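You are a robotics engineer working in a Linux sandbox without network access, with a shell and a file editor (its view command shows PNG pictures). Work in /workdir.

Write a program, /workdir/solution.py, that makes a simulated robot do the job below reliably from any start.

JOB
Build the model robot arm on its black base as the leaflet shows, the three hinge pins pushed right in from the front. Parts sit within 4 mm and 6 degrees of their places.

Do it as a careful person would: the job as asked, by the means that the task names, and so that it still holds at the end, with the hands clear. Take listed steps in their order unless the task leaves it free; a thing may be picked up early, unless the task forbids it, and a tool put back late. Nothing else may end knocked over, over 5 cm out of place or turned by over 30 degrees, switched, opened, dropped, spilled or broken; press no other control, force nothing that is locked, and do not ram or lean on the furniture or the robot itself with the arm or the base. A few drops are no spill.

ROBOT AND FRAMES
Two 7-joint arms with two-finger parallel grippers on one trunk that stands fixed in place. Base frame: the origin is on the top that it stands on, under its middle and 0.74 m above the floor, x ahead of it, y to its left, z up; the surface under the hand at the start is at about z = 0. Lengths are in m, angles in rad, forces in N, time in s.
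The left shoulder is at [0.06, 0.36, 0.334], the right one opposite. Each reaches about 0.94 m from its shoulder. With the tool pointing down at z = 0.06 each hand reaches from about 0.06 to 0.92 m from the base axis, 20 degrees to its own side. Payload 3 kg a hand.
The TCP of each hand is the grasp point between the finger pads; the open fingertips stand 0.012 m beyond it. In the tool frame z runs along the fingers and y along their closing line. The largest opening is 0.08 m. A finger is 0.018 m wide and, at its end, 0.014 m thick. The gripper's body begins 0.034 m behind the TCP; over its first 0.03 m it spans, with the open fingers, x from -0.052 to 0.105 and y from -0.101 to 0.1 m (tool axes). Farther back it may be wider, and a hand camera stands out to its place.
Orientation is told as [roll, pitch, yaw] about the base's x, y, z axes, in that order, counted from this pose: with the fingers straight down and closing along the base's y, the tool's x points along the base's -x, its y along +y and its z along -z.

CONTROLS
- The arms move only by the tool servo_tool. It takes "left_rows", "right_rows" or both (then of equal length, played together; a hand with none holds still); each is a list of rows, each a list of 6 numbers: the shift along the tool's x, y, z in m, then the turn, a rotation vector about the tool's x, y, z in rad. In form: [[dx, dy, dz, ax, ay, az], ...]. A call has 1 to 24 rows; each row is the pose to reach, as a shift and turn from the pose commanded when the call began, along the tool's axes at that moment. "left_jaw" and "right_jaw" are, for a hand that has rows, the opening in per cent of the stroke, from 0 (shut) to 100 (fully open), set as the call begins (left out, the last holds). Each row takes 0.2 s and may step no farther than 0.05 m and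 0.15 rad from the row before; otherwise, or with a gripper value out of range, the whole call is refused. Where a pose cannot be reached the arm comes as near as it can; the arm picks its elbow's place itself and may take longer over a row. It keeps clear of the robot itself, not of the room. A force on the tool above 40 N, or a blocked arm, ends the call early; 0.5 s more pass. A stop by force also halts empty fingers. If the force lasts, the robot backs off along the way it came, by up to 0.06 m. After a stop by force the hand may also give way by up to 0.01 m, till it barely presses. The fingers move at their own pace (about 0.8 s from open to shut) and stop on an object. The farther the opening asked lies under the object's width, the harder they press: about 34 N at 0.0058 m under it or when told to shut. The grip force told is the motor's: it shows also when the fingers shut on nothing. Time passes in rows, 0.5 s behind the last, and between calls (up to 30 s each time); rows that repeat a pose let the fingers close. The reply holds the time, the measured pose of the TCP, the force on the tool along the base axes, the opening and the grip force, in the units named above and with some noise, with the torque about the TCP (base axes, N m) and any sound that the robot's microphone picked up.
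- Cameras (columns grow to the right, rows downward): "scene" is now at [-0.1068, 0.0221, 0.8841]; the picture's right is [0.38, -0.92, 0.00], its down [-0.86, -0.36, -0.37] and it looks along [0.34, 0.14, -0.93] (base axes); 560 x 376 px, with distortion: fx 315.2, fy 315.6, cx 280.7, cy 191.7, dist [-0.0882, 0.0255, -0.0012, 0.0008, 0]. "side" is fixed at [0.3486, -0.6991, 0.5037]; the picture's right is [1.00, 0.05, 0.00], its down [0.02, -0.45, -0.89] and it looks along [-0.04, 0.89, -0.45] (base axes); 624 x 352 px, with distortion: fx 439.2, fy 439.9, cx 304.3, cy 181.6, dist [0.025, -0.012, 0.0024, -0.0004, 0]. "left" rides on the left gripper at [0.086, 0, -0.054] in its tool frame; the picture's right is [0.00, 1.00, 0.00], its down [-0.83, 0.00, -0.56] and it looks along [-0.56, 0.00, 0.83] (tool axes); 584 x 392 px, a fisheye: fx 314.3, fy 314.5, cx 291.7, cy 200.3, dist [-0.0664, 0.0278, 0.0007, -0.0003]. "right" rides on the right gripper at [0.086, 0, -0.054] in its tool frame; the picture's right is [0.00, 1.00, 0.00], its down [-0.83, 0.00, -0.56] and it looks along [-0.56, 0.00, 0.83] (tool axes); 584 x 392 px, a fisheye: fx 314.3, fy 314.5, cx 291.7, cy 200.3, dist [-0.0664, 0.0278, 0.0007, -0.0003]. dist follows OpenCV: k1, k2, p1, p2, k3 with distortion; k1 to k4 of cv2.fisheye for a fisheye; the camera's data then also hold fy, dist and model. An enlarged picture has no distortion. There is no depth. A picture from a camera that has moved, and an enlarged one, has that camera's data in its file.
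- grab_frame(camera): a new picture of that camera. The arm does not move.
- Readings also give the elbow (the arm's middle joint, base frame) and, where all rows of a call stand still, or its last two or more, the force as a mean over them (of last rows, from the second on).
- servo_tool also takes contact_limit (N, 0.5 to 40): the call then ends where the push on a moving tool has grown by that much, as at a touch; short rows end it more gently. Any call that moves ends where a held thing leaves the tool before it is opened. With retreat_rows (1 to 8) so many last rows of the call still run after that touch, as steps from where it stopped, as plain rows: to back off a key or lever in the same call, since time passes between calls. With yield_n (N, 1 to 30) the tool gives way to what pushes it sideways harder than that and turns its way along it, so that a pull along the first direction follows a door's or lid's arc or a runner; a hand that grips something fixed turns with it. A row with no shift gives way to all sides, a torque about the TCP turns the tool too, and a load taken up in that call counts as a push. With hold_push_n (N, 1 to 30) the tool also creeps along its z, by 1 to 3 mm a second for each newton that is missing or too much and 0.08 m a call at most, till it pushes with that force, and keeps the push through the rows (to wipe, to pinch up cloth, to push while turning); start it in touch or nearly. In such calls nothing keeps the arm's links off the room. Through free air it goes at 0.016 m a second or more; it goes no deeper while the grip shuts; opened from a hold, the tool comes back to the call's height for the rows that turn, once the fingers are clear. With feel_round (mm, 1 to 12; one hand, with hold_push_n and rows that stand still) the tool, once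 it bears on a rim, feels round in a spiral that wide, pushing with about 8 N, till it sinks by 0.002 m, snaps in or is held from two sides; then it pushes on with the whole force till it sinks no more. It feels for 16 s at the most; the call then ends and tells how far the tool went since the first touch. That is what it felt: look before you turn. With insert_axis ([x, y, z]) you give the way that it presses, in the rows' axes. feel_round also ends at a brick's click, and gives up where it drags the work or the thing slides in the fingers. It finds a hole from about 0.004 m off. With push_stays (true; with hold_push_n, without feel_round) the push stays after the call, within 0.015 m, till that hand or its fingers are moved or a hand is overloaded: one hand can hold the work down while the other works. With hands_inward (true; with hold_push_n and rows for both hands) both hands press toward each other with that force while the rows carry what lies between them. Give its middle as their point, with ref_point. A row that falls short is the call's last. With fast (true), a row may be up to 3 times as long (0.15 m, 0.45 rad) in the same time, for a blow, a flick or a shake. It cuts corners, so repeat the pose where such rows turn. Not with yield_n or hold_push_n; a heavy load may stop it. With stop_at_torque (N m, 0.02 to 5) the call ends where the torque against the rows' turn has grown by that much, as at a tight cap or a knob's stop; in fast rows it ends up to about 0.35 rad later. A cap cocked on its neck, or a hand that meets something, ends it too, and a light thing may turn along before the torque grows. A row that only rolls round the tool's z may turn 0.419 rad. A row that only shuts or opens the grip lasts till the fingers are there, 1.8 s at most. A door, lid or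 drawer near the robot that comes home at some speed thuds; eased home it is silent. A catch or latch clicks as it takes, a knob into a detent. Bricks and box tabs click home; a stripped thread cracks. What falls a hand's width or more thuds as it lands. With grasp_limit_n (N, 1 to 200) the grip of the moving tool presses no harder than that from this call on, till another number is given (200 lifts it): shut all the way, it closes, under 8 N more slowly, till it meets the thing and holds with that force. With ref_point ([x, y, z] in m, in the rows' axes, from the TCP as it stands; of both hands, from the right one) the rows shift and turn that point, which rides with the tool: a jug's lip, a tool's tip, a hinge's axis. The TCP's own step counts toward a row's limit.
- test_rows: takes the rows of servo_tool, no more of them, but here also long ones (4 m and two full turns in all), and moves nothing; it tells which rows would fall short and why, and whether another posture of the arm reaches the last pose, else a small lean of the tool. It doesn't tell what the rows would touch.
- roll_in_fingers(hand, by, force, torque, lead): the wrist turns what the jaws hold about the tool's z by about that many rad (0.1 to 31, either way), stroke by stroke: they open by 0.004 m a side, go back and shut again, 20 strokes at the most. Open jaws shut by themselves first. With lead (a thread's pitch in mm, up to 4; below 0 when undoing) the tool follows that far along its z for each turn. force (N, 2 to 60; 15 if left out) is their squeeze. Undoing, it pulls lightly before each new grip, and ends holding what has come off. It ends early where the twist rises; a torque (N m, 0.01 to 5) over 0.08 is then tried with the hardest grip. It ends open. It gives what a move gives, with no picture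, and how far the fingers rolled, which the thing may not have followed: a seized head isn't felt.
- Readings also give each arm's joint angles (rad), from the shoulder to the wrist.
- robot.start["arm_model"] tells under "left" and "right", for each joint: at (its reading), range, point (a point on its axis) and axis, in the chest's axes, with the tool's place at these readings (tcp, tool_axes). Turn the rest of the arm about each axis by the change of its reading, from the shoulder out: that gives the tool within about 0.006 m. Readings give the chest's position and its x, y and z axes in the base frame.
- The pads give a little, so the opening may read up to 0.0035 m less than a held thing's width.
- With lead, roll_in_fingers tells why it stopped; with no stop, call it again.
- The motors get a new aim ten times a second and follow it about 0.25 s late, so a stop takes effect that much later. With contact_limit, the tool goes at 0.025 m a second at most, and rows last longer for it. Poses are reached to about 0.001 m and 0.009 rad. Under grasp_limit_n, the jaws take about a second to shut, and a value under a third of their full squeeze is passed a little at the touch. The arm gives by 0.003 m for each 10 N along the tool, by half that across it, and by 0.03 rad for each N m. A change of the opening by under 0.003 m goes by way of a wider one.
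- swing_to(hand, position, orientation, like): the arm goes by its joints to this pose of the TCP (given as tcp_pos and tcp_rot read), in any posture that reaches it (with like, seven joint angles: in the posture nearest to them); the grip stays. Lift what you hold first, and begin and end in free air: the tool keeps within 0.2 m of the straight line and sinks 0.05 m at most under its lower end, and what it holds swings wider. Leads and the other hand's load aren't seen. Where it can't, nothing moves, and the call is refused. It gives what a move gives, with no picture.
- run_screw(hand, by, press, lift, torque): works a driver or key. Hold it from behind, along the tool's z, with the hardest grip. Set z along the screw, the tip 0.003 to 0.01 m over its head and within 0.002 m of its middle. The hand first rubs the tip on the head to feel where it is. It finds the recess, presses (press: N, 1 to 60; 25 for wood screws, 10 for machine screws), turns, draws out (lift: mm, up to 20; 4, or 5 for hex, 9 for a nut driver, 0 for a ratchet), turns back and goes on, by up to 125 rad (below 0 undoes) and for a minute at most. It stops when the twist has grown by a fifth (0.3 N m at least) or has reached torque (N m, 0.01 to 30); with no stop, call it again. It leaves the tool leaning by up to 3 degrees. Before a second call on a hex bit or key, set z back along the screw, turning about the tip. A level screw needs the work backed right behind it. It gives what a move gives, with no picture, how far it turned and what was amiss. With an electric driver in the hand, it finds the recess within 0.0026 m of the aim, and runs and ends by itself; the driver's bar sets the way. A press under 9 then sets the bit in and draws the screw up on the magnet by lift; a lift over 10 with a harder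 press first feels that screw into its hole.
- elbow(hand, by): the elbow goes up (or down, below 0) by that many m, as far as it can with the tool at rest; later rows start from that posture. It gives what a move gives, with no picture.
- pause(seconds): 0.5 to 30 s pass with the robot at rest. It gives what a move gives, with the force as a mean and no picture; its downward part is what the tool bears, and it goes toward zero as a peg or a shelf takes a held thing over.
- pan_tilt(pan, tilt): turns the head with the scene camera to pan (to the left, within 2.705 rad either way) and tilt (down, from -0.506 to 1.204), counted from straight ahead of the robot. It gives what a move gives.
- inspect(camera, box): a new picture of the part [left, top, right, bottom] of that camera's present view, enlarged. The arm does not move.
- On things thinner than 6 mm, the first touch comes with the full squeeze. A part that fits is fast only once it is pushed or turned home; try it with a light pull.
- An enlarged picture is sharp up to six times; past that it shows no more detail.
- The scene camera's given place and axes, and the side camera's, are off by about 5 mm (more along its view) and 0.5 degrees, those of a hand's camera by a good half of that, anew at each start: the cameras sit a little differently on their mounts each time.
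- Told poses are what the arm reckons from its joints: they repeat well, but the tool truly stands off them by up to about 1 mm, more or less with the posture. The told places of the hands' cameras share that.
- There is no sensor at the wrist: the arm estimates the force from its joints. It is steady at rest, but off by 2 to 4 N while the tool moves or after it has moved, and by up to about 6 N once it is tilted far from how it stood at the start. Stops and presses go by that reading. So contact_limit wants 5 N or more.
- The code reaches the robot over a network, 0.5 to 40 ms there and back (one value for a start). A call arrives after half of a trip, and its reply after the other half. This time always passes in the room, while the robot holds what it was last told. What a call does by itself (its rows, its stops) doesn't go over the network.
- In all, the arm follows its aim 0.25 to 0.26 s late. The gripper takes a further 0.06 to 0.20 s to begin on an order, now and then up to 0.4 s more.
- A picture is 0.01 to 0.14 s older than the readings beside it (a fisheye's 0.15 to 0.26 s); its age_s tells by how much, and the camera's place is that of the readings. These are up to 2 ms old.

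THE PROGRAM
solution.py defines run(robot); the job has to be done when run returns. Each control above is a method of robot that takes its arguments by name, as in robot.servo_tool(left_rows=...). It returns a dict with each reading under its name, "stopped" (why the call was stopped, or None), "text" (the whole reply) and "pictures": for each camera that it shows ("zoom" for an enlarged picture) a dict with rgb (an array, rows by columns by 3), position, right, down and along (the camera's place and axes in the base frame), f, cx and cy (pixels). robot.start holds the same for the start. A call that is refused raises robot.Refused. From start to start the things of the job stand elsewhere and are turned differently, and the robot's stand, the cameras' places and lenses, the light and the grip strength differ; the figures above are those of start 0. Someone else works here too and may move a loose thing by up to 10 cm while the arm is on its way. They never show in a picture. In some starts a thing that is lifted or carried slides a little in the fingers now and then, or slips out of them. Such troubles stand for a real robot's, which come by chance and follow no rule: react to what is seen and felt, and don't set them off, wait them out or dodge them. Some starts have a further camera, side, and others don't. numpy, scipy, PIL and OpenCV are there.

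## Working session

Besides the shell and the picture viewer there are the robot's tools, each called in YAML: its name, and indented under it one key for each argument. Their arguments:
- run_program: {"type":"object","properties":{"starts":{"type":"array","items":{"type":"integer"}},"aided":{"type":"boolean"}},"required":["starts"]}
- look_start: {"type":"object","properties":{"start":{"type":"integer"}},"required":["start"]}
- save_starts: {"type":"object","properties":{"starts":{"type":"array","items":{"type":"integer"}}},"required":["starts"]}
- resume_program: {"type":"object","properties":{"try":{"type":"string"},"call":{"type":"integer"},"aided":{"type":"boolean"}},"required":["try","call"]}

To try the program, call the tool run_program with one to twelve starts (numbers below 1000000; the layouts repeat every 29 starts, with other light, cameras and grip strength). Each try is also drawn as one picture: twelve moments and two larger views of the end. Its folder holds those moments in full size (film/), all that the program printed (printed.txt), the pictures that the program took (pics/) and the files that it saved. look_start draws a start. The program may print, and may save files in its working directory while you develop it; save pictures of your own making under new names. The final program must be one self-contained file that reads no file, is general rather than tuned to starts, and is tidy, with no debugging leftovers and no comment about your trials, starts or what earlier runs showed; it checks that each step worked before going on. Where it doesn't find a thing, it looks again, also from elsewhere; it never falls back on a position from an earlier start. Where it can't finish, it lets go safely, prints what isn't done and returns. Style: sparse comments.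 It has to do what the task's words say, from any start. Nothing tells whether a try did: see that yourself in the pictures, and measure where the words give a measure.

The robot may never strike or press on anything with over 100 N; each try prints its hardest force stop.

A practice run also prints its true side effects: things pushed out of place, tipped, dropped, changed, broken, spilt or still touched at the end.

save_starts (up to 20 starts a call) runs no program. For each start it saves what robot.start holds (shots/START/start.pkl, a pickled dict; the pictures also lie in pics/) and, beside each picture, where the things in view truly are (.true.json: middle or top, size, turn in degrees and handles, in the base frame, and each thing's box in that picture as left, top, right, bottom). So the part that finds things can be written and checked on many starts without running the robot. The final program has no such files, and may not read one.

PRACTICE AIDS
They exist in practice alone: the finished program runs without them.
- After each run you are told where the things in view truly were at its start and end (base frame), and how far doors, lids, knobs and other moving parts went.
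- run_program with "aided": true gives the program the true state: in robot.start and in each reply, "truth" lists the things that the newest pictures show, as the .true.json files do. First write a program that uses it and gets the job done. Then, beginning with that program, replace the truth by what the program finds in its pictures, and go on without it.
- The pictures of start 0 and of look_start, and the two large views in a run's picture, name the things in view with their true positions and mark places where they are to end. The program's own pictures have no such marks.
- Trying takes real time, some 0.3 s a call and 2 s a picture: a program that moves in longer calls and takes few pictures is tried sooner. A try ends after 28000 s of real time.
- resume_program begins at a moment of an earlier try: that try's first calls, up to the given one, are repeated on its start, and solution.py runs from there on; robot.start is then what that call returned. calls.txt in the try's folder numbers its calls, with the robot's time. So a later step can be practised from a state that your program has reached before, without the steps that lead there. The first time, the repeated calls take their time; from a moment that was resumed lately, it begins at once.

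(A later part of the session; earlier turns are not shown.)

```bash
cd /workdir && cat src/e_plan.py
```

```text
# ---------------------------------------------------------------- free space

AMPLE, SHY = 40 * MM, 12 * MM
UP, DOWN_TO_TABLE = 40 * MM * EZ, 25 * MM * EZ
ON_TABLE, PROPPED = spread([10, 10, 1.0], [0.3, 0.3, 10]), spread(8, 20)


class Part:
    def __init__(self, kind, T, step=None, prior=ON_TABLE):
        self.kind, self.T, self.step, self.prior = kind, T, step, prior
        self.due, self.outward, self.examined = None, UP, len(kind.twins) == 1
        self.moves = self.presses = 0

    @property
    def middle(self):
        return apply(self.T, self.kind.shape.middle)

    @property
    def corners(self):
        return apply(self.T, self.kind.shape.corners)

    def same(self, kind, T):
        shift, angle = gap(self.T, kind.nearest(T, self.T))
        return kind is self.kind and shift < 10 * MM and angle < 20 * DEG


class Table:
    """How far it is to the things on the table other than the kit, given a map of how high they may be."""
    CELL, LAYER = 4 * MM, 8 * MM
    X, Y, Z = np.arange(-0.24, 1.0, CELL), np.arange(-1.0, 1.16, CELL), np.arange(0, 0.62, LAYER)
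    CELLS = np.stack(np.meshgrid(X, Y, [0.0], indexing="ij"), -1)[:, :, 0]
    LEVELS = np.array([0, 16, 40, 70, 100, 140, 180, 225, 275, 370, 480, 1500]) * MM

    def __init__(self, height):
        self.field = np.full((len(self.Z), *height.shape), 255, np.uint8)
        for floor, level in zip(self.LEVELS, self.LEVELS[1:]):
            away = cv2.distanceTransform((height <= floor).astype(np.uint8), cv2.DIST_L2, 5).clip(0, 1000) * self.CELL
            for k in np.flatnonzero(self.Z < level + 0.13):
                if k == 0 or self.Z[k] > level:
                    layer = (np.hypot(away, max(self.Z[k] - level, 0)) / MM).clip(0, 255).astype(np.uint8)
                np.minimum(self.field[k], layer, out=self.field[k])

    @classmethod
    def index(cls, x, y):
        return tuple(((v - axis[0]) / cls.CELL + 0.5).clip(0, len(axis) - 1).astype(int)
                     for v, axis in ((x, cls.X), (y, cls.Y)))

    def floor(self, places):
        return self.field[(0, *self.index(*places.T[:2]))] * MM

    def room(self, x, y, z):
        layer = (z / self.LAYER + 0.5).clip(0, len(self.Z) - 1).astype(int)
        return np.minimum(self.field[(layer, *self.index(x, y))] * MM, z)


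class Obstacles:
    """The table and solids; each solid is taken as a box whose upright edges may be rounded."""

    def __init__(self, table, placed):
        self.table, placed = table, placed + MAST_FOOT * bool(table)
        self.axes = np.reshape([T[:3, :3] for _, T in placed], (-1, 3, 3))
        self.middles = np.reshape([apply(T, solid.middle) for solid, T in placed], (-1, 3))
        self.halves = np.reshape([solid.half for solid, _ in placed], (-1, 3))
        self.roundings = [solid.rounding for solid, _ in placed]
        self.extents = np.einsum("nij,nj->ni", abs(self.axes), self.halves)

    def room(self, points, radii=0.0, ample=AMPLE):
        xyz = np.ascontiguousarray(points.reshape(-1, 3).T)
        reach = ample + np.max(radii)
        room = self.table.room(*xyz) if self.table else np.full(xyz.shape[1], reach)
        lows, highs = self.middles - self.extents - reach, self.middles + self.extents + reach
        for k in np.flatnonzero(((lows < xyz.max(1)) & (highs > xyz.min(1))).all(1)):
            i = np.flatnonzero((xyz[2] < highs[k, 2]) & (xyz[1] > lows[k, 1]) & (xyz[1] < highs[k, 1])
                               & (xyz[0] > lows[k, 0]) & (xyz[0] < highs[k, 0]))
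            if len(i):
                u, v, w = abs(self.axes[k].T @ (xyz[:, i] - self.middles[k, :, None])) - self.halves[k, :, None]
                r = self.roundings[k]
                room[i] = np.minimum(room[i], past_corner(past_corner(u + r, v + r) - r, w))
        return np.minimum(room.reshape(points.shape[:-1]) - radii, ample)


def past_corner(u, v):
    far = np.maximum(u, v)
    return np.where(np.minimum(u, v) > 0, np.sqrt(u * u + v * v), far)


def placed(parts):
    return [(solid, part.T) for part in parts for solid in part.kind.shape.solids]


def between_balls(points, radii, others, other_radii):
    points, others = points.astype(np.float32), others.astype(np.float32)
    square = dot(points, points)[..., None, :] - 2 * others @ points.swapaxes(-1, -2) + dot(others, others)[..., None]
    return (np.sqrt(np.maximum(square, 0)) - other_radii[:, None].astype(np.float32)).min(-2) - radii


def moved_balls(T, balls):
    return np.c_[apply(T, balls[:, :3]), balls[:, 3]]


def load_balls(shape, T):
    """Balls that cover a shape at T."""
    balls = []
    for solid in shape.solids:
        counts = np.ceil(solid.half / (11 * MM)).astype(int)
        cell = solid.half / counts
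        for index in np.ndindex(*counts):
            balls.append([*(solid.middle - solid.half + (2 * np.array(index) + 1) * cell), 0.85 * norm(cell)])
    return moved_balls(T, np.array(balls))


class Space:
    """What one arm has to keep clear of: obstacles, the rest of the robot, and itself."""
    LEVERS = np.array([0.75, 0.75, 0.5, 0.55, 0.25, 0.28, 0.14])

    def __init__(self, arm, obstacles, robot_balls, shy=SHY):
        self.arm, self.obstacles, self.shy = arm, obstacles, shy
        self.others = np.vstack([robot_balls, (np.array(MAST[8:]) - [0, 0, 0, 8]) * MM])

    def room(self, q, gear, touching=False):
        """Clearance of each ball of the arm and of the gear on its tool; touching gear may near the obstacles."""
        arm, n = self.arm, len(self.arm.radii)
        (points, radii), owner = arm.balls(q, gear), np.r_[arm.owner, [7] * len(gear)]
        room = np.full(points.shape[:2], AMPLE)
        span = slice(5, n if touching else None)
        room[:, span] = self.obstacles.room(points[:, span], radii[span])
        own = between_balls(points, radii, self.others[:, :3], self.others[:, 3])
        low = owner >= 4
        own[:, low] = np.minimum(own[:, low], between_balls(points[:, low], radii[low], arm.foot[:, :3], arm.foot[:, 3]))
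        for moving, fixed in (((owner == 4) & (np.arange(len(owner)) > 21), owner <= 1),
                              (owner >= 5, owner <= 2), (owner == 7, (owner == 3) | (np.arange(len(owner)) == 20))):
            gaps = between_balls(points[:, moving], radii[moving], points[:, fixed], radii[fixed])
            own[:, moving] = np.minimum(own[:, moving], gaps)
        return np.minimum(room, own - self.shy)

    def route(self, start, goal, gear, margin, known=()):
        """Postures to swing through from start to goal, or None; the known postures are tried first."""
        ends = np.array([start, goal])
        tight = self.room(ends, gear) - 2 * MM

        def length(a, b):
            return norm((a - b) * self.LEVERS, axis=-1)

        def free(q):
            ramp = 0.1 * np.maximum(length(q[:, None], ends) - 0.02, 0)
            need = np.minimum((tight + ramp[..., None]).min(1), margin)
            return (self.room(q, gear) >= need).all(1)

        def farthest(a, b):
            q = np.linspace(a, b, int(length(a, b) / 0.012) + 2)
            ok = free(q[::4])
            ok = free(q) if ok.all() else free(q[:4 * ok.argmin() + 1])
            return b if ok.all() else q[max(ok.argmin() - 3, 0)]

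        def grow(tree, q):
            chain = tree[length(np.array([c[-1] for c in tree]), q).argmin()]
            end = farthest(chain[-1], q)
            if end is q or length(end, chain[-1]) > 0.02:
                tree.append(chain := chain + [end])
            return chain

        def vias():
            yield from [goal, *known]
            rng = np.random.default_rng(int(margin / MM))
            for sigma in np.repeat([0.15, 0.25, 0.4, 0.6, 0.9, 1.2], 2):
                q = start + rng.uniform(-0.1, 1.1, (60, 1)) * (goal - start) + rng.normal(0, sigma, (60, 7))
                q = np.clip(q, self.arm.low + 0.1, self.arm.high - 0.1)
                q = q[free(q)]
                yield from q[np.argsort(length(q, start) + length(q, goal))[:12]]

        trees = [[start]], [[goal]]
        for via, side in ((via, side) for via in vias() for side in (0, 1)):
            one = grow(trees[side], via)
            two = grow(trees[1 - side], one[-1])
            if one[-1] is two[-1]:
                rest, path = (one + two[-2::-1])[::1 - 2 * side], [start]
                while len(rest) > 1:
                    rest = rest[next(k for k in range(len(rest))[::-1] if k == 1 or farthest(rest[0], rest[k]) is rest[k]):]
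                    path.append(rest[0])
                return self.split(path)
        return None

    def split(self, path):
        """Cuts a path into swings along which the tool keeps near a straight line."""
        out = []
        for a, b in zip(path, path[1:]):
            p = self.arm.frames(np.linspace(a, b, 17))[:, 6, :3, 3]
            astray = norm(p - np.linspace(p[0], p[-1], 17), axis=1).max()
            if astray > 0.14 or p[:, 2].min() < min(p[0, 2], p[-1, 2]) - 0.03:
                out += self.split([a, (a + b) / 2, b])
            else:
                out.append(b)
        return out


# ---------------------------------------------------------------- grips and reaches

PAD_MIDDLE = 3.5 * MM
PAD = np.array([(x, 0, z) for x in np.linspace(-8, 8, 17) for z in np.linspace(-4, 11, 9)]) * MM
SKEWS = np.array([0, -12, 12, -24, 24, -34, 34]) * DEG
SKEWABLE = {TURRET: 5, ELBOW: 5, WRIST: 7, FOREARM: 7, LOWER_ARM: 7}
EASY = np.array([0, 0.1, 0, 2.0, 0, 1.05, -0.785])


def shortfall(value, enough):
    return np.maximum(1 - value / enough, 0) ** 2


class Grip:
    """The tool's pose in a part's frame."""

    def __init__(self, T, width, cost=0.0):
        self.T, self.width, self.cost = T, width, cost


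@functools.cache
def grips_of(kind):
    grips, known = [], np.zeros((1, 4, 4))
    for pinch in kind.pinches:
        found = []
        for angle in np.arange(0, 360, 5 if kind.round else 10) * DEG:
            z = turn(pinch.axis * angle) @ (EX if pinch.axis[2] else EZ)
            for y in (pinch.axis, -pinch.axis):
                T = pose(np.c_[np.cross(y, z), y, z], pinch.middle - (PAD_MIDDLE + pinch.shallow) * z)
                if (kind.shape.distance(apply(T, both_fingers(FINGER_SKIN, pinch.width + 2 * MM))).min() > 0.5 * MM
                        and kind.shape.distance(apply(T, HAND_SKIN)).min() > 5 * MM):
                    found.append((T, (kind.shape.distance(apply(T, both_fingers(PAD, pinch.width))) < 0.4 * MM).mean()))
        best = max((touch for _, touch in found), default=0)
        for T, touch in found:
            if touch > 0.7 * best and abs(known - T).max((1, 2)).min() > 1e-4:
                grips.append(Grip(T, pinch.width, pinch.cost + 0.5 * (1 - touch / best)))
                known = np.vstack([known, kind.turns @ T])
    return grips


def skewed(tools, skew):
    """Tool poses turned about the upright through their pads."""
    tools, pads = tools.copy(), tools[..., :3, 3] + PAD_MIDDLE * tools[..., :3, 2]
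    tools[..., :3, :3] = rz(skew) @ tools[..., :3, :3]
    tools[..., :3, 3] = pads - PAD_MIDDLE * tools[..., :3, 2]
    return tools


def span(width, skew):
    """How far apart the pads stand on a part that lies askew between them."""
    return width / np.cos(skew) + 20 * MM * np.tan(abs(skew))


def skew_cost(skew):
    return (skew != 0) * 1.5 + 3 * abs(skew)


def lean_cost(poses):
    lean = np.arccos(np.clip(-poses[..., 2, 2], -1, 1))
    return np.where(lean < 101 * DEG, 0.35 * (lean / (45 * DEG)) ** 2, np.inf)


def posture_cost(arm, q):
    away = (q * arm.signs - EASY) * [0.1, 0.15, 0.2, 0.1, 0.15, 0.12, 0.1]
    return dot(away, away) + shortfall(arm.slack(q), 0.35)


def straight(A, B, step=20 * MM):
    shift, angle = gap(A, B)
    n = max(1, int(np.ceil(max(shift / step, angle / 0.1))))
    return [blend(A, B, (k + 1) / n) for k in range(n)]


def through(poses, step):
    return [poses[0]] + [T for A, B in zip(poses, poses[1:]) for T in straight(A, B, step)]


class Reach:
    """A swing to the start of a trail of postures, then straight moves through before, T and after."""

    def __init__(self, before, T, after, opening, skew, trails, costs):
        self.before, self.T, self.after, self.opening, self.skew = before, T, after, opening, skew
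        self.trails, self.costs, self.cost, self.trail = trails, costs, costs.min(), trails[costs.argmin()]


def squeeze_cost(room):
    """The cost of the room (poses, points) left round the fingers and round the hand's body."""
    fingers, body = room
    cost = 0.6 * shortfall(fingers, 6 * MM) + 2 * shortfall(body, 18 * MM)
    return np.where((fingers > MM) & (body > 4 * MM), cost, np.inf)


class Visit:
    """Ways for a hand to take a part at a pose, or to put it there; outward is the shift that frees the part.

    costs holds an estimate for each grip and each turn of the part; improve makes a grip's best one firmer."""

    def __init__(self, space, part, outward, taking, grips=None, askew=False):
        self.space, self.obstacles, self.part, self.outward, self.taking = space, space.obstacles, part, outward, taking
        self.grips = grips or grips_of(part.kind)
        self.own = np.array([grip.cost for grip in self.grips])
        self.tools = part.kind.alike(part.T) @ np.array([grip.T for grip in self.grips])[:, None]
        self.itself = Obstacles(None, placed([part]))
        skews = SKEWS[:SKEWABLE.get(part.kind, 1) if askew else 1]
        self.skews = np.repeat(skews, self.tools.shape[1])
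        self.tools = np.concatenate([skewed(self.tools, skew) for skew in skews], 1)
        self.extra = np.broadcast_to(skew_cost(self.skews), self.tools.shape[:2])
        for T in space.arm.shunned:
            off = self.tools - T
            self.extra = self.extra + 1.5 * np.exp(-(off[..., :3, :3] ** 2).sum((2, 3)) / 0.4 - (off[..., 3] ** 2).sum(2) / 0.002)
        self.costs = lean_cost(self.tools) + 0.4 + self.extra
        self.least, self.stage, self.reaches = self.costs.min(1), np.zeros(len(self.grips), int), {}

    def squeeze(self, poses, points, fingers):
        room = self.obstacles.room(carried(poses, points), ample=18 * MM)
        return squeeze_cost((room[:, :fingers].min(1), room[:, fingers:].min(1)))

    def arm_cost(self, q, gear):
        arm, room = self.space.arm, self.space.room(q, gear, True).min(1)
        return (posture_cost(arm, q) + np.where(room > 0, 1.5 * shortfall(room, 30 * MM), np.inf)
                + 2 * shortfall(arm.nimbleness(q), 0.09))

    def improve(self, g, most):
        """Works on grip g if it has not passed stage most yet; tells whether it did."""
        grip, costs, arm = self.grips[g], self.costs[g], self.space.arm
        live, k = np.flatnonzero(np.isfinite(costs)), costs.argmin()
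        if self.stage[g] > most or (g, k) in self.reaches:
            return False
        if self.stage[g] == 0:
            costs[live] += self.squeeze(self.tools[g, live], hand_corners(grip.width + 7 * MM), 2 * len(FINGER_CORNERS))
        elif self.stage[g] == 1:
            q, index = arm.solve(self.tools[g, live], 20 if len(live) > 2 else 48)
            least = np.full(len(live), np.inf)
            if len(q):
                np.minimum.at(least, index, self.arm_cost(q, hand_balls(grip.width, arm.side)))
            costs[live] += least - 0.45
        else:
            reach = self.reaches[g, k] = self.reach(self.tools[g, k], grip, self.skews[k])
            costs[k] = reach.cost - 0.4 + self.extra[g, k] if reach else np.inf
        self.least[g], self.stage[g] = costs.min(), min(self.stage[g] + 1, 2)
        return True

    def hand_cost(self, poses, width, empty):
        """The cost of passing through these poses with the fingers that far apart."""
        poses, skin = np.array(through(poses, 13 * MM)), hand_skin(width)
        if empty and self.itself.room(carried(poses, skin), ample=2 * MM).min() < 1.5 * MM:
            return np.inf
        return self.squeeze(poses, skin, 2 * len(FINGER_SKIN)).max()

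    def loaded_path(self, T, grip):
        """The way from T out into free air with the part in the hand, and its cost."""
        free = shifted(T, self.outward)
        cost, best = self.hand_cost([T, free], grip.width, False), (np.inf, None)
        load = load_balls(self.part.kind.shape, free @ inv(grip.T))
        hand = moved_balls(free, hand_balls(grip.width, 1))
        back = -T[:3, 2]
        for k, way in enumerate((unit(self.outward), back, EZ, unit(back * [1, 1, 0.1])) if cost < np.inf else ()):
            shifts = np.linspace(0, 40 * MM, 4)[:, None, None] * way
            room = self.obstacles.room(load[:, :3] + shifts, load[:, 3]).min(1)
            end = min(room[-1], self.obstacles.room(hand[:, :3] + shifts[-1], hand[:, 3]).min())
            extra = 0.05 * k + 0.6 * shortfall(end, 25 * MM)
            if room.min() > min(room[0] - MM, 5 * MM) and cost + extra < best[0] - 0.05:
                away = shifted(free, shifts[-1, 0])
                total = max(cost, self.hand_cost([free, away], grip.width, False)) + extra
                best = min(best, (total, [free, away]), key=lambda b: b[0])
        return best

    def empty_path(self, T, width):
        """The way from T out into free air with open fingers, their opening, and its cost."""
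        best = (np.inf, None, None)
        for k, way in enumerate((-T[:3, 2], unit(self.outward), EZ)):
            for spare, extra in ((9, 0), (6, 0.1), (3.5, 0.35)):
                if extra + 0.2 * k < best[0] - 0.1:
                    opening, away = min(width + 2 * spare * MM, STROKE), shifted(T, 75 * MM * way)
                    total = self.hand_cost([T, away], opening, True) + extra + 0.2 * k
                    best = min(best, (total, [away], opening), key=lambda b: b[0])
        return best

    def reach(self, T, grip, skew):
        if skew:
            swept = apply(T @ inv(grip.T), self.part.kind.shape.points[::10])
            if self.obstacles.room(np.c_[swept[:, :2], np.maximum(swept[:, 2], 8 * MM)]).min() < 3 * MM:
                return None
        first, loaded = self.loaded_path(T, grip)
        second, empty, opening = self.empty_path(T, span(grip.width, skew)) if loaded else (np.inf, None, None)
        if not empty:
            return None
        before, after = (empty, loaded) if self.taking else (loaded[::-1], empty)
        arm, gear = self.space.arm, hand_balls(opening, self.space.arm.side)
        q = arm.solve(before[0])[0]
        costs = self.arm_cost(q, gear) if len(q) else np.array([np.inf])
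        if costs.min() == np.inf:
            return None
        trails, ok = arm.follow(q[np.argsort(costs)[:min(14, np.isfinite(costs).sum())]],
                                through(before + [T] + after, 30 * MM))
        if not ok.any():
            return None
        costs = self.arm_cost(trails[ok].reshape(-1, 7), gear).reshape(ok.sum(), -1).max(1)
        costs += max(first, second) + 0.3 * min(first, second) + lean_cost(T)
        return Reach(before, T, after, opening, skew, trails[ok], costs) if costs.min() < np.inf else None


class Slide(Visit):
    """Ways for a hand to take a part and to slide it over the table to a goal."""

    def __init__(self, space, part, goal):
        super().__init__(space, part, UP, True)
        self.change = goal @ inv(part.T)

    def loaded_path(self, T, grip):
        end = self.change @ T
        poses = [end, shifted(end, -75 * MM * end[:3, 2])]
        return self.hand_cost([T, *poses], grip.width + 30 * MM, False), poses


class Transfer:
    """One grip for the visits of a leg: to take a part, to put it somewhere, or both."""

    def __init__(self, leg, g):
        self.hand, self.grip, self.part, self.goal = leg[0].space.arm, leg[0].grips[g], leg[0].part, leg[-1].part
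        take, put = self.take, self.put = [v.reaches[g, v.costs[g].argmin()] for v in (leg[0], leg[-1])]
        if len(leg) > 1:
            costs = take.costs[:, None] + put.costs + 0.06 * abs(take.trails[:, None, -1] - put.trails[:, 0]).sum(2)
            i, k = np.unravel_index(costs.argmin(), costs.shape)
            take.trail, put.trail = take.trails[i], put.trails[k]
        else:
            put.trail = put.trails[np.argmin(put.costs + 0.06 * abs(put.trails[:, 0] - self.hand.q).sum(1))]


def cheapest(options, limit):
    """The cost and the transfers of the best option; an option is an extra cost and the legs to go one by one."""

    def totals(leg):
        return leg[0].own + sum(visit.least for visit in leg)

    def total(n):
        return options[n][0] + sum(totals(leg).min() for leg in options[n][1])

    queue = sorted((total(n), n) for n in range(len(options)))
    while queue and queue[0][0] < limit:
        cost, n = queue[0]
        chosen = [(leg, totals(leg).argmin()) for leg in options[n][1]]
        if total(n) <= cost and not any(visit.improve(g, stage) for stage in range(3)
                                        for leg, g in chosen[::-1] for visit in leg[::-1]):
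            return total(n), [Transfer(leg, g) for leg, g in chosen]
        heapq.heapreplace(queue, (total(n), n))
    return np.inf, None
```

```bash
cd /workdir && cat src/h_bench.py
```

```text
# ---------------------------------------------------------------- moving about the bench

PARKED = np.array([0, -0.3, 0, 1.8, 0, 1.64, 0])
HAND_CAMERA, OTHER_CAMERA, SCENE_CAMERA = spread(0.4, 0.08), spread(1.5, 0.2), spread(6, 0.5)
LOOKOUTS = ((0.24, 0.6, 0.62), (0.2, -0.15, 0.5), (0.42, 0.2, 0.55), (0.1, 0.15, 0.5), (0.42, -0.35, 0.55),
            (0.05, 0.7, 0.55), (0.05, -0.6, 0.55))


class Bench:
    """The robot, what is known of the things round it, and safe ways to move and to look."""

    def __init__(self, robot):
        self.robot = robot
        self.hands = [Hand(robot, name) for name in ("left", "right")]
        self.scene = Camera(robot, "scene")
        self.parts, self.refuted, self.surveyed = [], [], False
        x, y = Table.CELLS[..., 0], Table.CELLS[..., 1]
        self.table = Table(np.where(x > 0.4, 0.27, 0.1))

    def other(self, hand):
        return self.hands[hand is self.hands[0]]

    def standing(self, *without):
        return [p for p in self.parts if p not in without and not any(p is hand.held for hand in self.hands)]

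    @property
    def base(self):
        return next(p for p in self.parts if p.kind is BASE)

    def with_riders(self, part):
        """The part and all that is fitted to it."""
        riders = [p for p in self.parts if p.step and p.step.host is part.kind and (part.step or part.kind is BASE)]
        return [part] + [p for rider in riders for p in self.with_riders(rider)]

    def shift(self, part, T):
        change = T @ inv(part.T)
        for p in self.with_riders(part):
            p.T = change @ p.T

    def space(self, hand, *reserved):
        other = self.other(hand)
        return Space(hand, Obstacles(self.table, placed(self.standing())),
                     np.vstack([other.filled(other.q, other.gear), *reserved]))

    def swings(self, hand, goal):
        """Tries to bring the arm to a posture; tells whether it got there."""
        space = self.space(hand)
        for margin in (22, 14, 7, 3) if abs(goal - hand.q).max() > 0.02 else ():
            try:
                for q in space.route(hand.q, goal, hand.gear, margin * MM, hand.wake) or ():
                    hand.swing(q)
            except self.robot.Refused as refusal:
                note("refused", refusal, hand.name, hand.q.round(3).tolist(), q.round(3).tolist(), self.other(hand).q.round(3).tolist(), hand.held and (hand.held.kind.name, hand.grip.T.round(4).tolist()))  # dev
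                space.shy += 8 * MM
            if hand.stands_at(goal):
                break
        hand.stands_at(goal) or note("no route", hand.name, hand.q.round(3).tolist(), goal.round(3).tolist(), self.other(hand).q.round(3).tolist())  # dev
        return hand.stands_at(goal)

    def travel(self, hand, goal):
        if not self.swings(hand, goal):
            self.make_room(hand, hand.filled(np.linspace(hand.q, goal, 8), hand.gear, 40 * MM))
            if not self.swings(hand, goal):
                raise Mishap(f"no way for the {hand.name} arm")

    def park(self, hand, reserved):
        """Brings the arm up to where it leaves most room to the reserved balls; tells whether it could."""
        q = np.array([hand.q] + [PARKED + [angle, lean, 0, bend, 0, 0, 0] for angle in np.arange(-1.8, 1.9, 0.2)
                                 for lean, bend in ((-0.3, -0.3), (0, 0), (0.55, -0.55))])
        gaps = between_balls(*hand.balls(q, hand.gear), reserved[:, :3], reserved[:, 3])
        costs = 5 * shortfall(gaps[:, 10:].min(1), 60 * MM) + 2 * shortfall(gaps[:, 2:10], 45 * MM).sum(1)
        costs[1:] += 0.3 + 8 * shortfall(self.space(hand).room(q[1:], hand.gear).min(1), 20 * MM)
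        costs[0] += np.inf if hand.T[2, 3] < 0.42 else 0
        return any(self.swings(hand, q[k]) for k in np.argsort(costs + 0.15 * abs(q - hand.q).sum(1))[:3])

    def make_room(self, hand, reserved):
        """Parks the other arm, and this one before it if it shuts the other in."""
        other = self.other(hand)
        if not self.park(other, reserved) and not hand.way_out:
            self.park(hand, other.filled(other.q, other.gear))
            self.park(other, reserved)

    def hiders(self, *without):
        return ([(p.kind.shape, p.T) for p in self.parts if p not in without]
                + [(hand_shape(h.grip.width if h.held else h.width), h.T) for h in self.hands])

    def view(self, camera, points, parts, prior=HAND_CAMERA, border=8 * MM):
        picture = camera.zoom(points, border)
        return View(picture, in_the_way(self.hiders(*parts), picture.eye, points), prior)

    def vantages(self, hand, middle, dislike, reserved):
        """Postures for a look at middle, the best first; dislike rates the camera's place."""
        space, other = self.space(hand, *reserved), self.other(hand)
        blockers = np.vstack([other.filled(other.q, other.gear[:0], 0.0), hand.column, np.array(MAST) * MM])
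        options, found = [], []
        for e in np.arange(8, 90, 16) * DEG:
            for a in np.linspace(0, 2 * np.pi, int(20 * np.cos(e)) + 2)[1:]:
                way = rz(a) @ ry(-e) @ EX
                sight = middle + np.outer(np.linspace(0.04, 0.22, 10), way)
                if between_balls(sight, 0, blockers[:, :3], blockers[:, 3]).min() > 0 and self.table.room(*sight.T).min() > 5 * MM:
                    cost = dislike(sight[-1])
                    options += [(cost, sight[-1]), (cost + 0.25, middle + 0.31 * way)]
        for n, (cost, eye) in enumerate(sorted(options, key=lambda option: option[0])):
            while found and found[0][0] < cost + 0.3:
                yield heapq.heappop(found)
            extra, q = aimed(space, eye, middle)
            if q is not None:
                heapq.heappush(found, (cost + extra, n, hand, eye, q))
        yield from sorted(found)

    def observer(self, hands, middle, dislike, reserved=()):
        """Brings one of the hands to a good place for a look at middle; gives that hand, if one got there."""
        options, missed = [self.vantages(hand, middle, dislike, reserved) for hand in hands if not hand.held], []
        for cost, _, hand, eye, q in heapq.merge(*options, key=lambda option: option[0]):
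            if len(missed) < 4 and all(h is not hand or norm(eye - e) > 0.16 for h, e in missed):
                note("  vantage", hand.name, cost)  # dev
                if self.swings(hand, q):
                    hand.open(STROKE)
                    return hand
                missed.append((hand, eye))
        return None

    def cameras(self, parts):
        """The hands' cameras that have the parts in view as they stand."""
        points = np.vstack([part.corners for part in parts])
        return [hand.camera for hand in self.hands if hand.held is parts[0]
                or hand.camera.shows(points).mean() > 0.6 and norm(hand.camera.eye - points.mean(0)) < 0.42]

    def planned_view(self, eye, points, parts):
        middle = points.mean(0)
        size = norm(points - middle, axis=1).max() / norm(middle - eye)
        picture = Picture(np.zeros((580, 580, 0)), pose(swing_between(EZ, unit(middle - eye)), eye), 280 / size, (290, 290))
        return View(picture, in_the_way(self.hiders(*parts), eye, points), OTHER_CAMERA)

    def sight(self, camera, low, high):
        balls, solids = [np.array(MAST[:-7]) * MM], []
        for hand in self.hands:
            own = hand.camera is camera
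            balls.append(hand.filled(hand.q, hand.gear[:0 if own else None], 0.0))
            solids += [apply(hand.T, solid.corners) for solid in hand_shape(hand.width).solids if own]
        return Overview(camera, camera.overview(low, high), np.vstack(balls), solids)

    def sights(self):
        """Overviews of the table, one after another, from more and more places."""
        for hand in self.hands:
            self.travel(hand, PARKED)
        self.scene.turn(0.2, 1.17)
        yield self.sight(self.scene, (-0.08, -0.7), (0.88, 0.92))
        for x, y, z in LOOKOUTS:
            hand = self.hands[y < 0.1]
            eye = np.array([x + 0.04, y, z])
            self.make_room(hand, np.array([[*eye, 0.18]]))
            q = aimed(self.space(hand), eye, np.array([x, y, 0]))[1]
            if q is not None and self.swings(hand, q):
                hand.rest()
                yield self.sight(hand.camera, (max(x - 0.4, -0.1), y - 0.4), (x + 0.4, y + 0.4))

    def lacking(self, kinds=KIT):
        return [kind for kind in kinds if sum(p.kind is kind for p in self.parts) < kind.count]

    def search(self, sights, least, kinds=KIT):
        """Adds the lacking parts that the sights show, the surest first."""
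        hope = 0.86
        leads = {(kind, sight, fallen): (hope - 0.06 * fallen, None, None)
                 for kind in kinds for sight in sights for fallen in range(min(len(kind.stances), 2))}
        while lacking := self.lacking(kinds):
            kind, sight, fallen = key = max((key for key in leads if key[0] in lacking), key=lambda key: leads[key][0])
            belief, T, known = leads[key]
            if belief < least:
                return
            if known != len(self.parts):
                belief, T = sight.find(kind, self.parts, fallen, self.refuted)
                leads[key] = belief - 0.06 * fallen, T, len(self.parts)
                continue
            note("  found", kind.name, sight.camera.name, fallen, belief, apply(T, kind.shape.middle), heading(T) / DEG)  # dev
            self.parts.append(Part(kind, T))
            leads.update({(k, s, 0): (hope, None, None) for k, _ in kind.slots for s in sights})

    def search_propped(self, sights, kind):
        """Adds a part that has come to rest on or against something, if the sights together bear it out."""
        taken, tried, found = Obstacles(None, placed(self.parts)), [], []

        def likely(T, overlap=12 * MM):
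            return (self.table.floor(apply(T, kind.shape.middle)) > 0 and not any(p.same(kind, T) for p in self.refuted)
                    and taken.room(apply(T, kind.shape.points[::25])).min() > -overlap)

        def refined(T):
            showing = [sight for sight in sights if sight.picture.shows(Part(kind, T).middle[None]).all()]
            return showing and freely(kind, T, [sight.view(kind, T, self.parts, 25 * MM) for sight in showing], 9 * MM)

        def merit(guess):
            return (guess.score() - 0.45) * guess.seen

        leads = sorted(((agree, T, sight) for sight in sights
                        for agree, T in sight.leads(kind, range(len(kind.stances)), sight.evidence(kind, self.parts))
                        if likely(T)), key=lambda lead: -lead[0])
        quick = [fit([Guess(kind.shape, T, PROPPED)], [sight.view(kind, T, self.parts, 20 * MM)], 6 * MM, 120, 6 * MM)
                 for _, T, sight in leads[:200]]
        for guess in sorted(quick, key=lambda guess: -guess.score()):
            if len(found) < 10 and likely(guess.T) and not any(p.same(kind, guess.T) for p in tried):
                tried.append(Part(kind, guess.T))
                found += filter(None, [refined(guess.T)])
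        for _ in range(2):
            found += filter(None, [refined(guess.T) for guess in sorted(found, key=merit)[-2:]])
        best = max((guess for guess in found if likely(guess.T, 4 * MM)), key=merit, default=None)
        note("  propped", kind.name, len(leads), [(round(g.score(), 2), g.seen, (apply(g.T, kind.shape.middle) * 1e3).round()) for g in found], best and (best.score(), apply(best.T, kind.shape.middle), best.T[:3, 2]))  # dev
        if best and best.score() > 0.5:
            self.parts.append(Part(kind, best.T, prior=PROPPED))

    def first_survey(self):
        for hand in self.hands:
            hand.move(shifted(hand.aim, np.clip(0.45 - hand.T[2, 3], 0, 0.15) * EZ), step=40 * MM)
        self.parts, more = [], self.sights()
        sights = [next(more)]
        self.table = Table(heights(sights, [], 0.1))
        sights += itertools.islice(more, 2)
        self.search(sights, 0.65, [BASE])
        if self.lacking([BASE]):
            sights += more
            self.search(sights, 0.6, [BASE])
        if self.lacking([BASE]):
            raise Mishap("the base is not to be seen")
        base = self.parts[0]
        self.table = Table(heights(sights, [base], 0.1))
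        self.calibrate(base)
        for sight in sights:
            sight.realign()
        self.match_up(sights[:1], 14 * MM)
        self.search(sights, 0.72)
        self.match_up(sights, 5 * MM)
        self.complete(sights, more)
        self.table, self.surveyed = Table(heights(sights, self.parts, 0.06)), True
        keep_survey(self, sights)  # dev

    def match_up(self, sights, reach):
        """Fits all parts in all sights together, which also tells how the scene camera sits."""
        guesses = [Guess(p.kind.shape, p.T, spread(0.3, 0.1) if p.kind is BASE else ON_TABLE) for p in self.parts]
        views = [View(s.picture, prior=SCENE_CAMERA if s.camera is self.scene else OTHER_CAMERA) for s in sights]
        fit(guesses, views, reach, 250)
        note("matched", [round(g.score(), 2) for g in guesses], [twist_to(v.start, v.picture.T, v.about) * 1e3 for v in views])  # dev
        for part, guess in zip(self.parts, guesses):
            part.T = guess.T
        self.scene.fix = inv(self.scene.told) @ views[0].picture.T @ inv(views[0].start) @ self.scene.told @ self.scene.fix
        sights[0].realign()

    def complete(self, sights, more):
        """Looks from more places while parts are lacking, and at last takes less sure sightings too."""
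        while self.lacking((BASE, *PARTS)) and (sight := next(more, None)):
            self.forget_moved(sight)
            sights.append(sight)
            self.search([sight], 0.72)
        self.search(sights, 0.58)
        for kind in self.lacking(PARTS):
            self.search_propped(sights, kind)
        if self.lacking((BASE, *PARTS)):
            self.refuted = []

    def forget_moved(self, sight):
        """Drops the loose parts that are no longer there, and follows the model if it has been shifted."""
        for part in [p for p in self.standing() if p.kind in (BASE, *PARTS) and not p.step]:
            if sight.misses(part, self.standing(part)):
                note("  gone", part.kind.name)  # dev
                if len(model := self.with_riders(part)) == 1:
                    self.parts.remove(part)
                elif (found := sight.find(BASE, self.standing(*model), False, []))[0] > 0.55:
                    self.shift(part, found[1])

    def survey(self):
        """Finds out what has moved, and where to."""
        more = self.sights()
        sights = [next(more)]
        for holder in [p for p in self.parts if p.kind.slots]:
            belief, T = sights[0].find(holder.kind, self.standing(holder), False, [])
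            note("  holder", holder.kind.name, belief, belief and twist_to(holder.T, holder.kind.nearest(T, holder.T), holder.middle) * 1e3)  # dev
            holder.T = T if belief > 0.7 else holder.T
        self.forget_moved(sights[0])
        self.search(sights, 0.72, (BASE, *PARTS))
        self.complete(sights, more)
        keep_survey(self, sights)  # dev

    def calibrate(self, base):
        """Finds how the hands' cameras sit on their mounts, from views of the base all round."""
        sightings = []
        for hand in self.hands:
            self.make_room(hand, np.array([[*base.middle + h * EZ, 0.15] for h in (0.2, 0.35, 0.5)]))
            space, used = self.space(hand), []
            tools = [pose(rz(yaw) @ ry(-tilt) @ FINGERS_DOWN) for yaw in np.arange(24) * np.pi / 12 for tilt in (-0.5, -0.1, 0.4)]
            tools = np.array([shifted(T, base.middle - apply(T @ MOUNT, 0.2 * EZ)) for T in tools])
            q, index = hand.solve(tools, 16)
            usable = space.room(q, hand.gear).min(1) > 20 * MM
            q, R = q[usable], tools[index[usable], :3, :3]
            for _ in range(4 if len(q) else 0):
                novelty = np.min([norm(R - S, axis=(1, 2)) for S in used] + [np.full(len(q), 2.0)], axis=0)
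                k = np.argmin(posture_cost(hand, q) + 0.04 * abs(q - hand.q).sum(1) - novelty)
                used.append(R[k])
                if not self.swings(hand, q[k]):
                    continue
                hand.rest()
                view = self.view(hand.camera, base.corners, [base], FIXED)
                guess = fit([Guess(BASE.shape, base.T, spread(15, 4), base.middle)], [view], 20 * MM)
                note("calib", hand.name, guess.score(), guess.seen, twist_to(base.T, guess.T, base.middle) * 1e3)  # dev
                keep("calib", [guess], [view], hand=hand.T)  # dev
                if guess.score() > 0.6:
                    sightings.append((hand.camera, view.start, guess))
        cameras = [hand.camera for hand in self.hands]
        info, pull = block_diag(spread([50, 50, 0.5], [0.05, 0.05, 20]), *[spread(4, 0.4)] * 2), np.zeros(18)
        for camera, T, guess in sightings:
            to_world = lever(base.middle - T[:3, 3]) @ np.kron(np.eye(2), T[:3, :3])
            J = np.hstack([np.eye(6)] + [-to_world * (camera is c) for c in cameras])
            weight = inv(inv(guess.info + spread(50, 20)) + inv(spread(0.4, 0.08)))
            info += J.T @ weight @ J
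            pull += J.T @ weight @ twist_to(base.T, guess.T, base.middle)
        move, *fixes = np.linalg.solve(info, pull).reshape(3, 6)
        note("calibrated", move * 1e3, np.array(fixes) * 1e3, "sd", np.sqrt(np.diag(inv(info))) * 1e3)  # dev
        base.T = twisted(base.T, move, base.middle)
        for camera, fix in zip(cameras, fixes):
            camera.fix = camera.fix @ pose(turn(fix[3:]), fix[:3])


def aimed(space, eye, target):
    """The cost of the best posture that points the hand's camera from eye at target, and that posture."""
    hand, R = space.arm, swing_between(EZ, unit(target - eye))
    q = hand.solve([pose(R @ rz(roll), eye) @ inv(MOUNT) for roll in np.arange(12) * np.pi / 6], 12)[0]
    if not len(q):
        return np.inf, None
    room = space.room(q, hand.gear)
    outer = room[:, 10:].min(1)
    costs = posture_cost(hand, q) + 0.05 * abs(q - hand.q).sum(1) + 2 * shortfall(outer, AMPLE)
    costs[(outer < 15 * MM) | (room.min(1) < 0)] = np.inf
    return (costs.min(), q[costs.argmin()]) if costs.min() < np.inf else (np.inf, None)


def in_the_way(hiders, eye, points):
    """Those of the hiders that come near the sight lines from eye to the points."""
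    middle = points.mean(0)
    ray, size, near = middle - eye, norm(points - middle, axis=1).max(), []
    for shape, T in hiders:
        centre = apply(T, shape.middle) - eye
        if norm(centre - np.clip(centre @ ray / (ray @ ray), 0, 1) * ray) < shape.radius + size + 10 * MM:
            near.append((shape, T))
    return near
```

```bash
cd /workdir && cat src/g_survey.py src/k_job.py
```

```text
# ---------------------------------------------------------------- finding things on the table

# log(red / green) and log(blue / green), counted from those of the wood
HUES = {"wood": (0, 0), "grey": (-0.19, 0.27), "teal": (-0.7, 0.28), "blue": (-0.55, 0.68), "yellow": (-0.05, -0.62),
        "red": (0.62, 0.1)}
SHRINK = 2


def hue_number(colour):
    return list(HUES).index(colour if colour in HUES else "grey")


def disc(radius):
    return cv2.getStructuringElement(cv2.MORPH_ELLIPSE, (2 * radius + 1,) * 2)


def fill(mask, uv, value=1):
    cv2.fillConvexPoly(mask, cv2.convexHull(np.round(np.clip(uv, -2e4, 2e4)).astype(np.int32)), value)


@functools.cache
def headings(kind, stance):
    """The different poses of a part that lies in one of its stances, turned about the upright."""
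    poses = np.array(spins(24 * int(np.ceil(kind.shape.radius / (45 * MM))))) @ kind.stances[stance]
    traces = np.einsum("aij,btij->abt", poses[:, :3, :3], (poses[:, None] @ kind.turns)[..., :3, :3]).max(2)
    return poses[~np.tril(traces > 2.9999, -1).any(1)]


def bulky(mask, size):
    return cv2.morphologyEx(mask.astype(np.uint8), cv2.MORPH_OPEN, np.ones((size | 1, size | 1), np.uint8)) > 0


class Overview:
    """A picture of the table from above with its pixels sorted by colour; the robot's balls and solids hide some."""

    def __init__(self, camera, picture, balls, solids):
        self.camera, self.picture, self.told = camera, picture, camera.told
        self.in_camera = inv(camera.told @ camera.fix) @ picture.T
        hidden = picture.blind.astype(np.uint8)
        rim = np.c_[circle(1, 16), np.zeros(16)]
        for *middle, radius in balls:
            points = middle + (radius + 4 * MM) * 1.05 * rim @ swing_between(EZ, unit(picture.eye - middle)).T
            if points[:, 2].max() < picture.eye[2] - 0.03:
                fill(hidden, picture.project(points))
        for points in solids:
            fill(hidden, picture.project(points[points[:, 2] < picture.eye[2] - 0.005]))
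        picture.blind = hidden > 0
        self.seen = ~picture.blind[::SHRINK, ::SHRINK]
        log = np.log(cv2.GaussianBlur(picture.rgb.astype(np.float32), (0, 0), 1)[::SHRINK, ::SHRINK] + 6)
        hue = log[..., ::2] - log[..., 1:2]
        known = hue[self.seen]
        warmth = known[:, 0] - known[:, 1]
        known = known[norm(known - np.median(known[warmth > np.percentile(warmth, 70)], 0), axis=1) < 0.12]
        away = norm((hue - np.median(known, 0))[..., None, :] - np.float32(list(HUES.values())), axis=3)
        self.hue = away.argmin(2)
        self.wood = self.seen & (away[..., 0] < 0.11)
        light, share = (cv2.blur(np.float32(v), (99, 99)) for v in (self.wood * log[..., 1], self.wood))
        self.light = log[..., 1] - light / (share + 1e-6)
        self.wood &= self.light > -0.8
        self.top = np.zeros(self.wood.shape, np.uint8)
        bare = cv2.morphologyEx(self.wood.astype(np.uint8), cv2.MORPH_OPEN, disc(3))
        fill(self.top, cv2.findNonZero(bare)[:, 0] if bare.any() else np.zeros((1, 2)))
        self.top[cv2.dilate(bulky(bare == 0, 99).astype(np.uint8), disc(3)) > 0] = 0

    def realign(self):
        self.picture.T = self.told @ self.camera.fix @ self.in_camera

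    def pixels(self, points):
        return self.picture.project(points) / SHRINK

    def cover(self, parts):
        mask = np.zeros(self.wood.shape, np.uint8)
        for solid, T in placed(parts):
            fill(mask, self.pixels(apply(T, solid.corners)))
        return cv2.dilate(mask, disc(1)) > 0

    def evidence(self, kind, parts):
        """Two layers: has the part's colour, and is not wood; 1 for yes, -1 for no, 0 where something may hide it."""
        colour = kind.shape.solids[0].colour
        like = self.hue == hue_number(colour)
        if colour == "black":
            like = like & (self.light < -0.45) | (self.hue == 0) & ~self.wood & (self.light < -0.8)
        elif colour == "white":
            like &= self.light > -0.1
        known = self.seen.copy()
        for k in range(1, len(HUES)):
            known &= ~((self.hue == k) & self.cover([p for p in parts if hue_number(p.kind.shape.solids[0].colour) == k]))
        return np.dstack([np.where(like, 1, -1) * known, np.where(self.wood, -1, 1) * self.seen]).astype(np.float32)

    def match(self, kind, T, evidence, reach):
        """How well the part's silhouette agrees with the evidence at best within reach, and at which pose."""
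        first, eye = kind.shape.solids[0], apply(inv(T), self.picture.eye)
        solids = sorted(kind.shape.solids, key=lambda solid: -norm(solid.middle - eye))
        corners = [self.pixels(apply(T, solid.corners)) for solid in solids]
        low = np.floor(np.vstack(corners).min(0)).astype(int) - 5
        size = np.vstack(corners).max(0).astype(int) + 6 - low
        inside, whole = np.zeros((2, *size[::-1]), np.uint8)
        for solid, uv in zip(solids, corners):
            fill(whole, uv - low)
            fill(inside, uv - low, int(solid.colour == first.colour))
        ring = cv2.dilate(whole, disc(4)) - cv2.dilate(whole, disc(1))
        inside, ring, whole = (np.float32(mask / max(mask.sum(), 1)) for mask in (inside, ring, whole))
        kernel = np.dstack([0.5 * inside - 0.3 * ring, 0.2 * whole])
        scale = self.picture.pixel(apply(T, first.middle)) * SHRINK
        n = int(reach / scale)
        window = cv2.warpAffine(evidence, np.float32([[1, 0, n - low[0]], [0, 1, n - low[1]]]), tuple(size + 2 * n),
                                flags=cv2.INTER_NEAREST)
        _, score, _, (u, v) = cv2.minMaxLoc(cv2.matchTemplate(window, kernel, cv2.TM_CCORR))
        return score, shifted(T, scale * np.array([u - n, n - v, 0]))

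    def view(self, kind, T, others, border):
        corners = apply(T, kind.shape.corners)
        hiders = [(p.kind.shape, p.T) for p in others] + [(k.shape, T @ slot) for k, slot in kind.slots]
        return View(self.picture.cut(corners, border), in_the_way(hiders, self.picture.eye, corners))

    def fitted(self, kind, T, others, reach, **options):
        return fit([Guess(kind.shape, T, ON_TABLE)], [self.view(kind, T, others, reach + 8 * MM)], reach, **options)

    def belief(self, kind, guess, evidence):
        """From 0 to 1, how well edges and colours bear a fitted part out; few edges count for less."""
        edges = (guess.score() * guess.seen + 0.45 * 12) / (guess.seen + 12)
        return edges * np.clip(self.match(kind, guess.T, evidence, 0)[0] / 0.45, 0, 1)

    def leads(self, kind, stances, evidence):
        """Rough sightings of a part that lies in one of these stances, the best first."""
        first = kind.shape.solids[0]
        patches = cv2.morphologyEx((evidence[..., 0] > 0).astype(np.uint8), cv2.MORPH_CLOSE, disc(2))
        depth = cv2.distanceTransform(patches, cv2.DIST_L2, 3) * self.top
        pixel, rough = self.picture.pixel(np.zeros(3)) * SHRINK, []
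        for _ in range(40):
            _, deepest, _, seed = cv2.minMaxLoc(depth)
            if deepest * pixel < min(0.3 * np.sort(first.half)[1], 7 * MM):
                break
            cv2.circle(depth, seed, int(max(kind.shape.radius / pixel, 1.5 * deepest)), 0, -1)
            for T in (T for stance in stances for T in headings(kind, stance)):
                middle = apply(T, first.middle)
                T = shifted(T, self.picture.ground(np.array(seed) * SHRINK, middle[2]) - middle)
                rough.append(self.match(kind, T, evidence, kind.shape.radius))
        return sorted((lead for lead in rough if lead[0] > 0.3), key=lambda lead: -lead[0])

    def find(self, kind, parts, fallen, refuted):
        """The best new sighting of a part, as laid out or fallen over: its belief and its pose."""
        evidence, taken = self.evidence(kind, parts), Obstacles(None, placed(parts))
        rough = self.leads(kind, range(1, len(kind.stances)) if fallen else (0,), evidence)
        rough = [r for r in rough if taken.room(apply(r[1], kind.shape.points[::25])).min() > -5 * MM][:30]
        slots = [Part(k, p.T @ slot) for p in parts for k, slot in p.kind.slots if k is kind and not fallen]
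        rough += [self.match(kind, slot.T, evidence, 0) for slot in slots]
        quick = [(agree, self.fitted(kind, T, parts, 5 * MM, count=120, finest=5 * MM)) for agree, T in rough if agree > 0.3]
        quick = [(agree + g.score(), g.T) for agree, g in quick if not any(p.same(kind, g.T) for p in parts + refuted)]
        close = [self.fitted(kind, T, parts, 3 * MM) for _, T in sorted(quick, key=lambda q: -q[0])[:4]]
        found = [(self.belief(kind, g, evidence) + 0.1 * any(slot.same(kind, g.T) for slot in slots), g.T) for g in close]
        return max(found, key=lambda f: f[0], default=(0.0, None))

    def misses(self, part, others):
        """Whether the picture shows that a part is no longer where it was."""
        points = apply(part.T, part.kind.shape.points[::20])
        if self.picture.shows(points).mean() < 0.6:
            return False
        guess = self.fitted(part.kind, part.T, others, 4 * MM)
        alone = self.fitted(part.kind, part.T, [], 4 * MM, finest=4 * MM)
        evidence = self.evidence(part.kind, others)
        note("   still", part.kind.name, guess.seen, alone.seen, self.belief(part.kind, guess, evidence))  # dev
        return guess.seen > 0.5 * alone.seen and self.belief(part.kind, guess, evidence) < 0.55

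    def under_cells(self, mask, level=0.0):
        uv = self.pixels(Table.CELLS + level * EZ).astype(np.float32)
        return cv2.remap(mask.astype(np.uint8), uv[..., 0], uv[..., 1], cv2.INTER_NEAREST) > 0


def freely(kind, T, views, reach):
    """Fits a part that may lean on something or lie on top of it."""
    props = [(0, 0, 0, 0, 0, 0), (0, 0, 15, 0, 0, 0)] + [(0, 0, 6, *25 * rz(a * np.pi / 2) @ EX) for a in range(4)]
    starts = [twisted(T, twist, apply(T, kind.shape.middle)) for twist in props * np.repeat([MM, DEG], 3)]
    best = max((fit([Guess(kind.shape, S, PROPPED)], views, reach, 150, 4 * MM) for S in starts), key=Guess.score)
    return fit([Guess(kind.shape, best.T, PROPPED)], views, 4 * MM, finest=0 if len(views) == 1 else 4 * MM)


def heights(sights, parts, small):
    """How high things other than the parts may stand on each cell of the table; small ones no higher than small."""
    x, y = Table.CELLS[..., 0], Table.CELLS[..., 1]
    height, seen, wood = np.full(x.shape, small), np.zeros(x.shape, bool), np.zeros(x.shape, bool)
    for sight in sights:
        bare = bulky(sight.wood, 3)
        clear = bare | (cv2.dilate(sight.cover(parts).astype(np.uint8), disc(2)) > 0)
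        clear = ~bulky(~clear, 3) & sight.seen
        seen |= sight.under_cells(sight.seen)
        wood |= sight.under_cells(bare)
        for level in Table.LEVELS[Table.LEVELS < small]:
            free = sight.under_cells(clear, level)
            height[free] = np.minimum(height[free], level)
    wood = bulky(wood, 9)
    height[~bulky((height > 0) & seen, 3)] = 0
    aside = np.maximum(y - y[wood].max(), y[wood].min() - y)
    # a wide thing on the table is a leaflet, which leans back from its front edge
    boards = bulky((height > 0) & seen & (aside < 0) & (x > 0.3) & (x < x[wood].max()), 25)
    behind = cv2.dilate(np.cumsum(boards, axis=0).astype(np.float32), np.ones((1, 21))) * Table.CELL
    height[~seen] = np.where(x > 0.34, 0.275, 0.016)[~seen]
    sloping = (height > 0) & (cv2.dilate(boards.astype(np.uint8), disc(10)) > 0)
    height[sloping] = np.maximum(height, np.minimum(1.9 * behind, 0.275))[sloping]
    height[aside > 0] = np.maximum(height, np.where((x > 0.34) & (aside > 0.06), 0.48, 0.14))[aside > 0]
    height[x > x[wood].max() - 5 * MM] = 1.5
    return height


# ---------------------------------------------------------------- the job

UNLOCKED = [step for step in LEAFLET if step.kind in (PIN, MOTOR, FOREARM, STYLUS)]


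class Job(Handler):
    def advance(self):
        """Makes one transfer."""
        if self.lacking([BASE]):
            raise Mishap("the base is not to be seen")
        for part in self.standing():
            if not part.examined:
                self.examine(part)
        transfer, *_ = self.plan() or [None]
        if not transfer:
            raise Mishap(f"no way to fit the {self.undone()[0].title}")
        note("STEP", self.undone()[0].title, "|", transfer.part.kind.name, transfer.hand.name, "fit" if transfer.goal.step else "aside", transfer.take.T[:3, 2], transfer.put.T[:3, 2], "skew", transfer.take.skew, transfer.goal.middle)  # dev
        if transfer.part.kind is DOT:
            self.poke(transfer, np.zeros(3), 8)
            raise Mishap(f"the {self.undone()[0].title} had to be pushed clear")
        if transfer.hand.held or self.pick(transfer):
            (self.insert if transfer.goal.step else self.set_down)(transfer)

    def review(self):
        """Checks all that may have worked loose, and again if something had to be pressed."""
        steps, presses = UNLOCKED, -1
        while not self.undone() and presses < (presses := sum(part.presses for part in self.parts)):
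            note("REVIEW")  # dev
            for step in steps:
                self.confirm(step)
            steps = [step for step in steps if step.level]

    def back_off(self):
        """Brings both hands into free air; a part that has left the fingers has to be found again."""
        for hand in self.hands:
            hand.rest()
            hand.shunned += [hand.reach.T] if hand.reach else []
            if not hand.holds:
                self.parts = [part for part in self.parts if part is not hand.held]
                hand.open(hand.opening)
            hand.back_out()

    def build(self):
        if self.surveyed:
            self.back_off()
            self.survey()
        else:
            self.first_survey()
        for _ in range(3 * len(LEAFLET)):
            self.review()
            if not self.undone():
                return
            self.advance()

    def leave(self):
        """Puts down what is still held and parks both arms."""
        self.back_off()
        for hand in self.hands * 3:
            if hand.held and (transfers := self.riddance(hand)):
                self.set_down(transfers[0])
        for hand in self.hands:
            if hand.held:
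                above = hand.aim
                hand.play(straight(above, at_height(above, 0), 4 * MM), contact_limit=6)
                hand.open(min(hand.width + 12 * MM, STROKE))
                hand.move(above)
            self.travel(hand, PARKED)

    def persist(self, action, tries):
        """Repeats an action till it ends well, or has gone wrong that often at one step of the leaflet."""
        failures = [0] * (len(LEAFLET) + 1)
        while max(failures) < tries:
            try:
                return action()
            except (Mishap, self.robot.Refused, np.linalg.LinAlgError) as mishap:
                note("MISHAP", mishap)  # dev
                print("Setback:", mishap)
                failures[len(self.undone())] += 1


def run(robot):
    robot = Recorder(robot)  # dev
    job = Job(robot)
    job.persist(job.build, 8)
    job.persist(job.leave, 3)
    for step in LEAFLET:
        if not job.fitted(step) or step in UNLOCKED and not job.sits(step, 4, 6):
            print("Not done:", step.title)
    finale(job)  # dev
```

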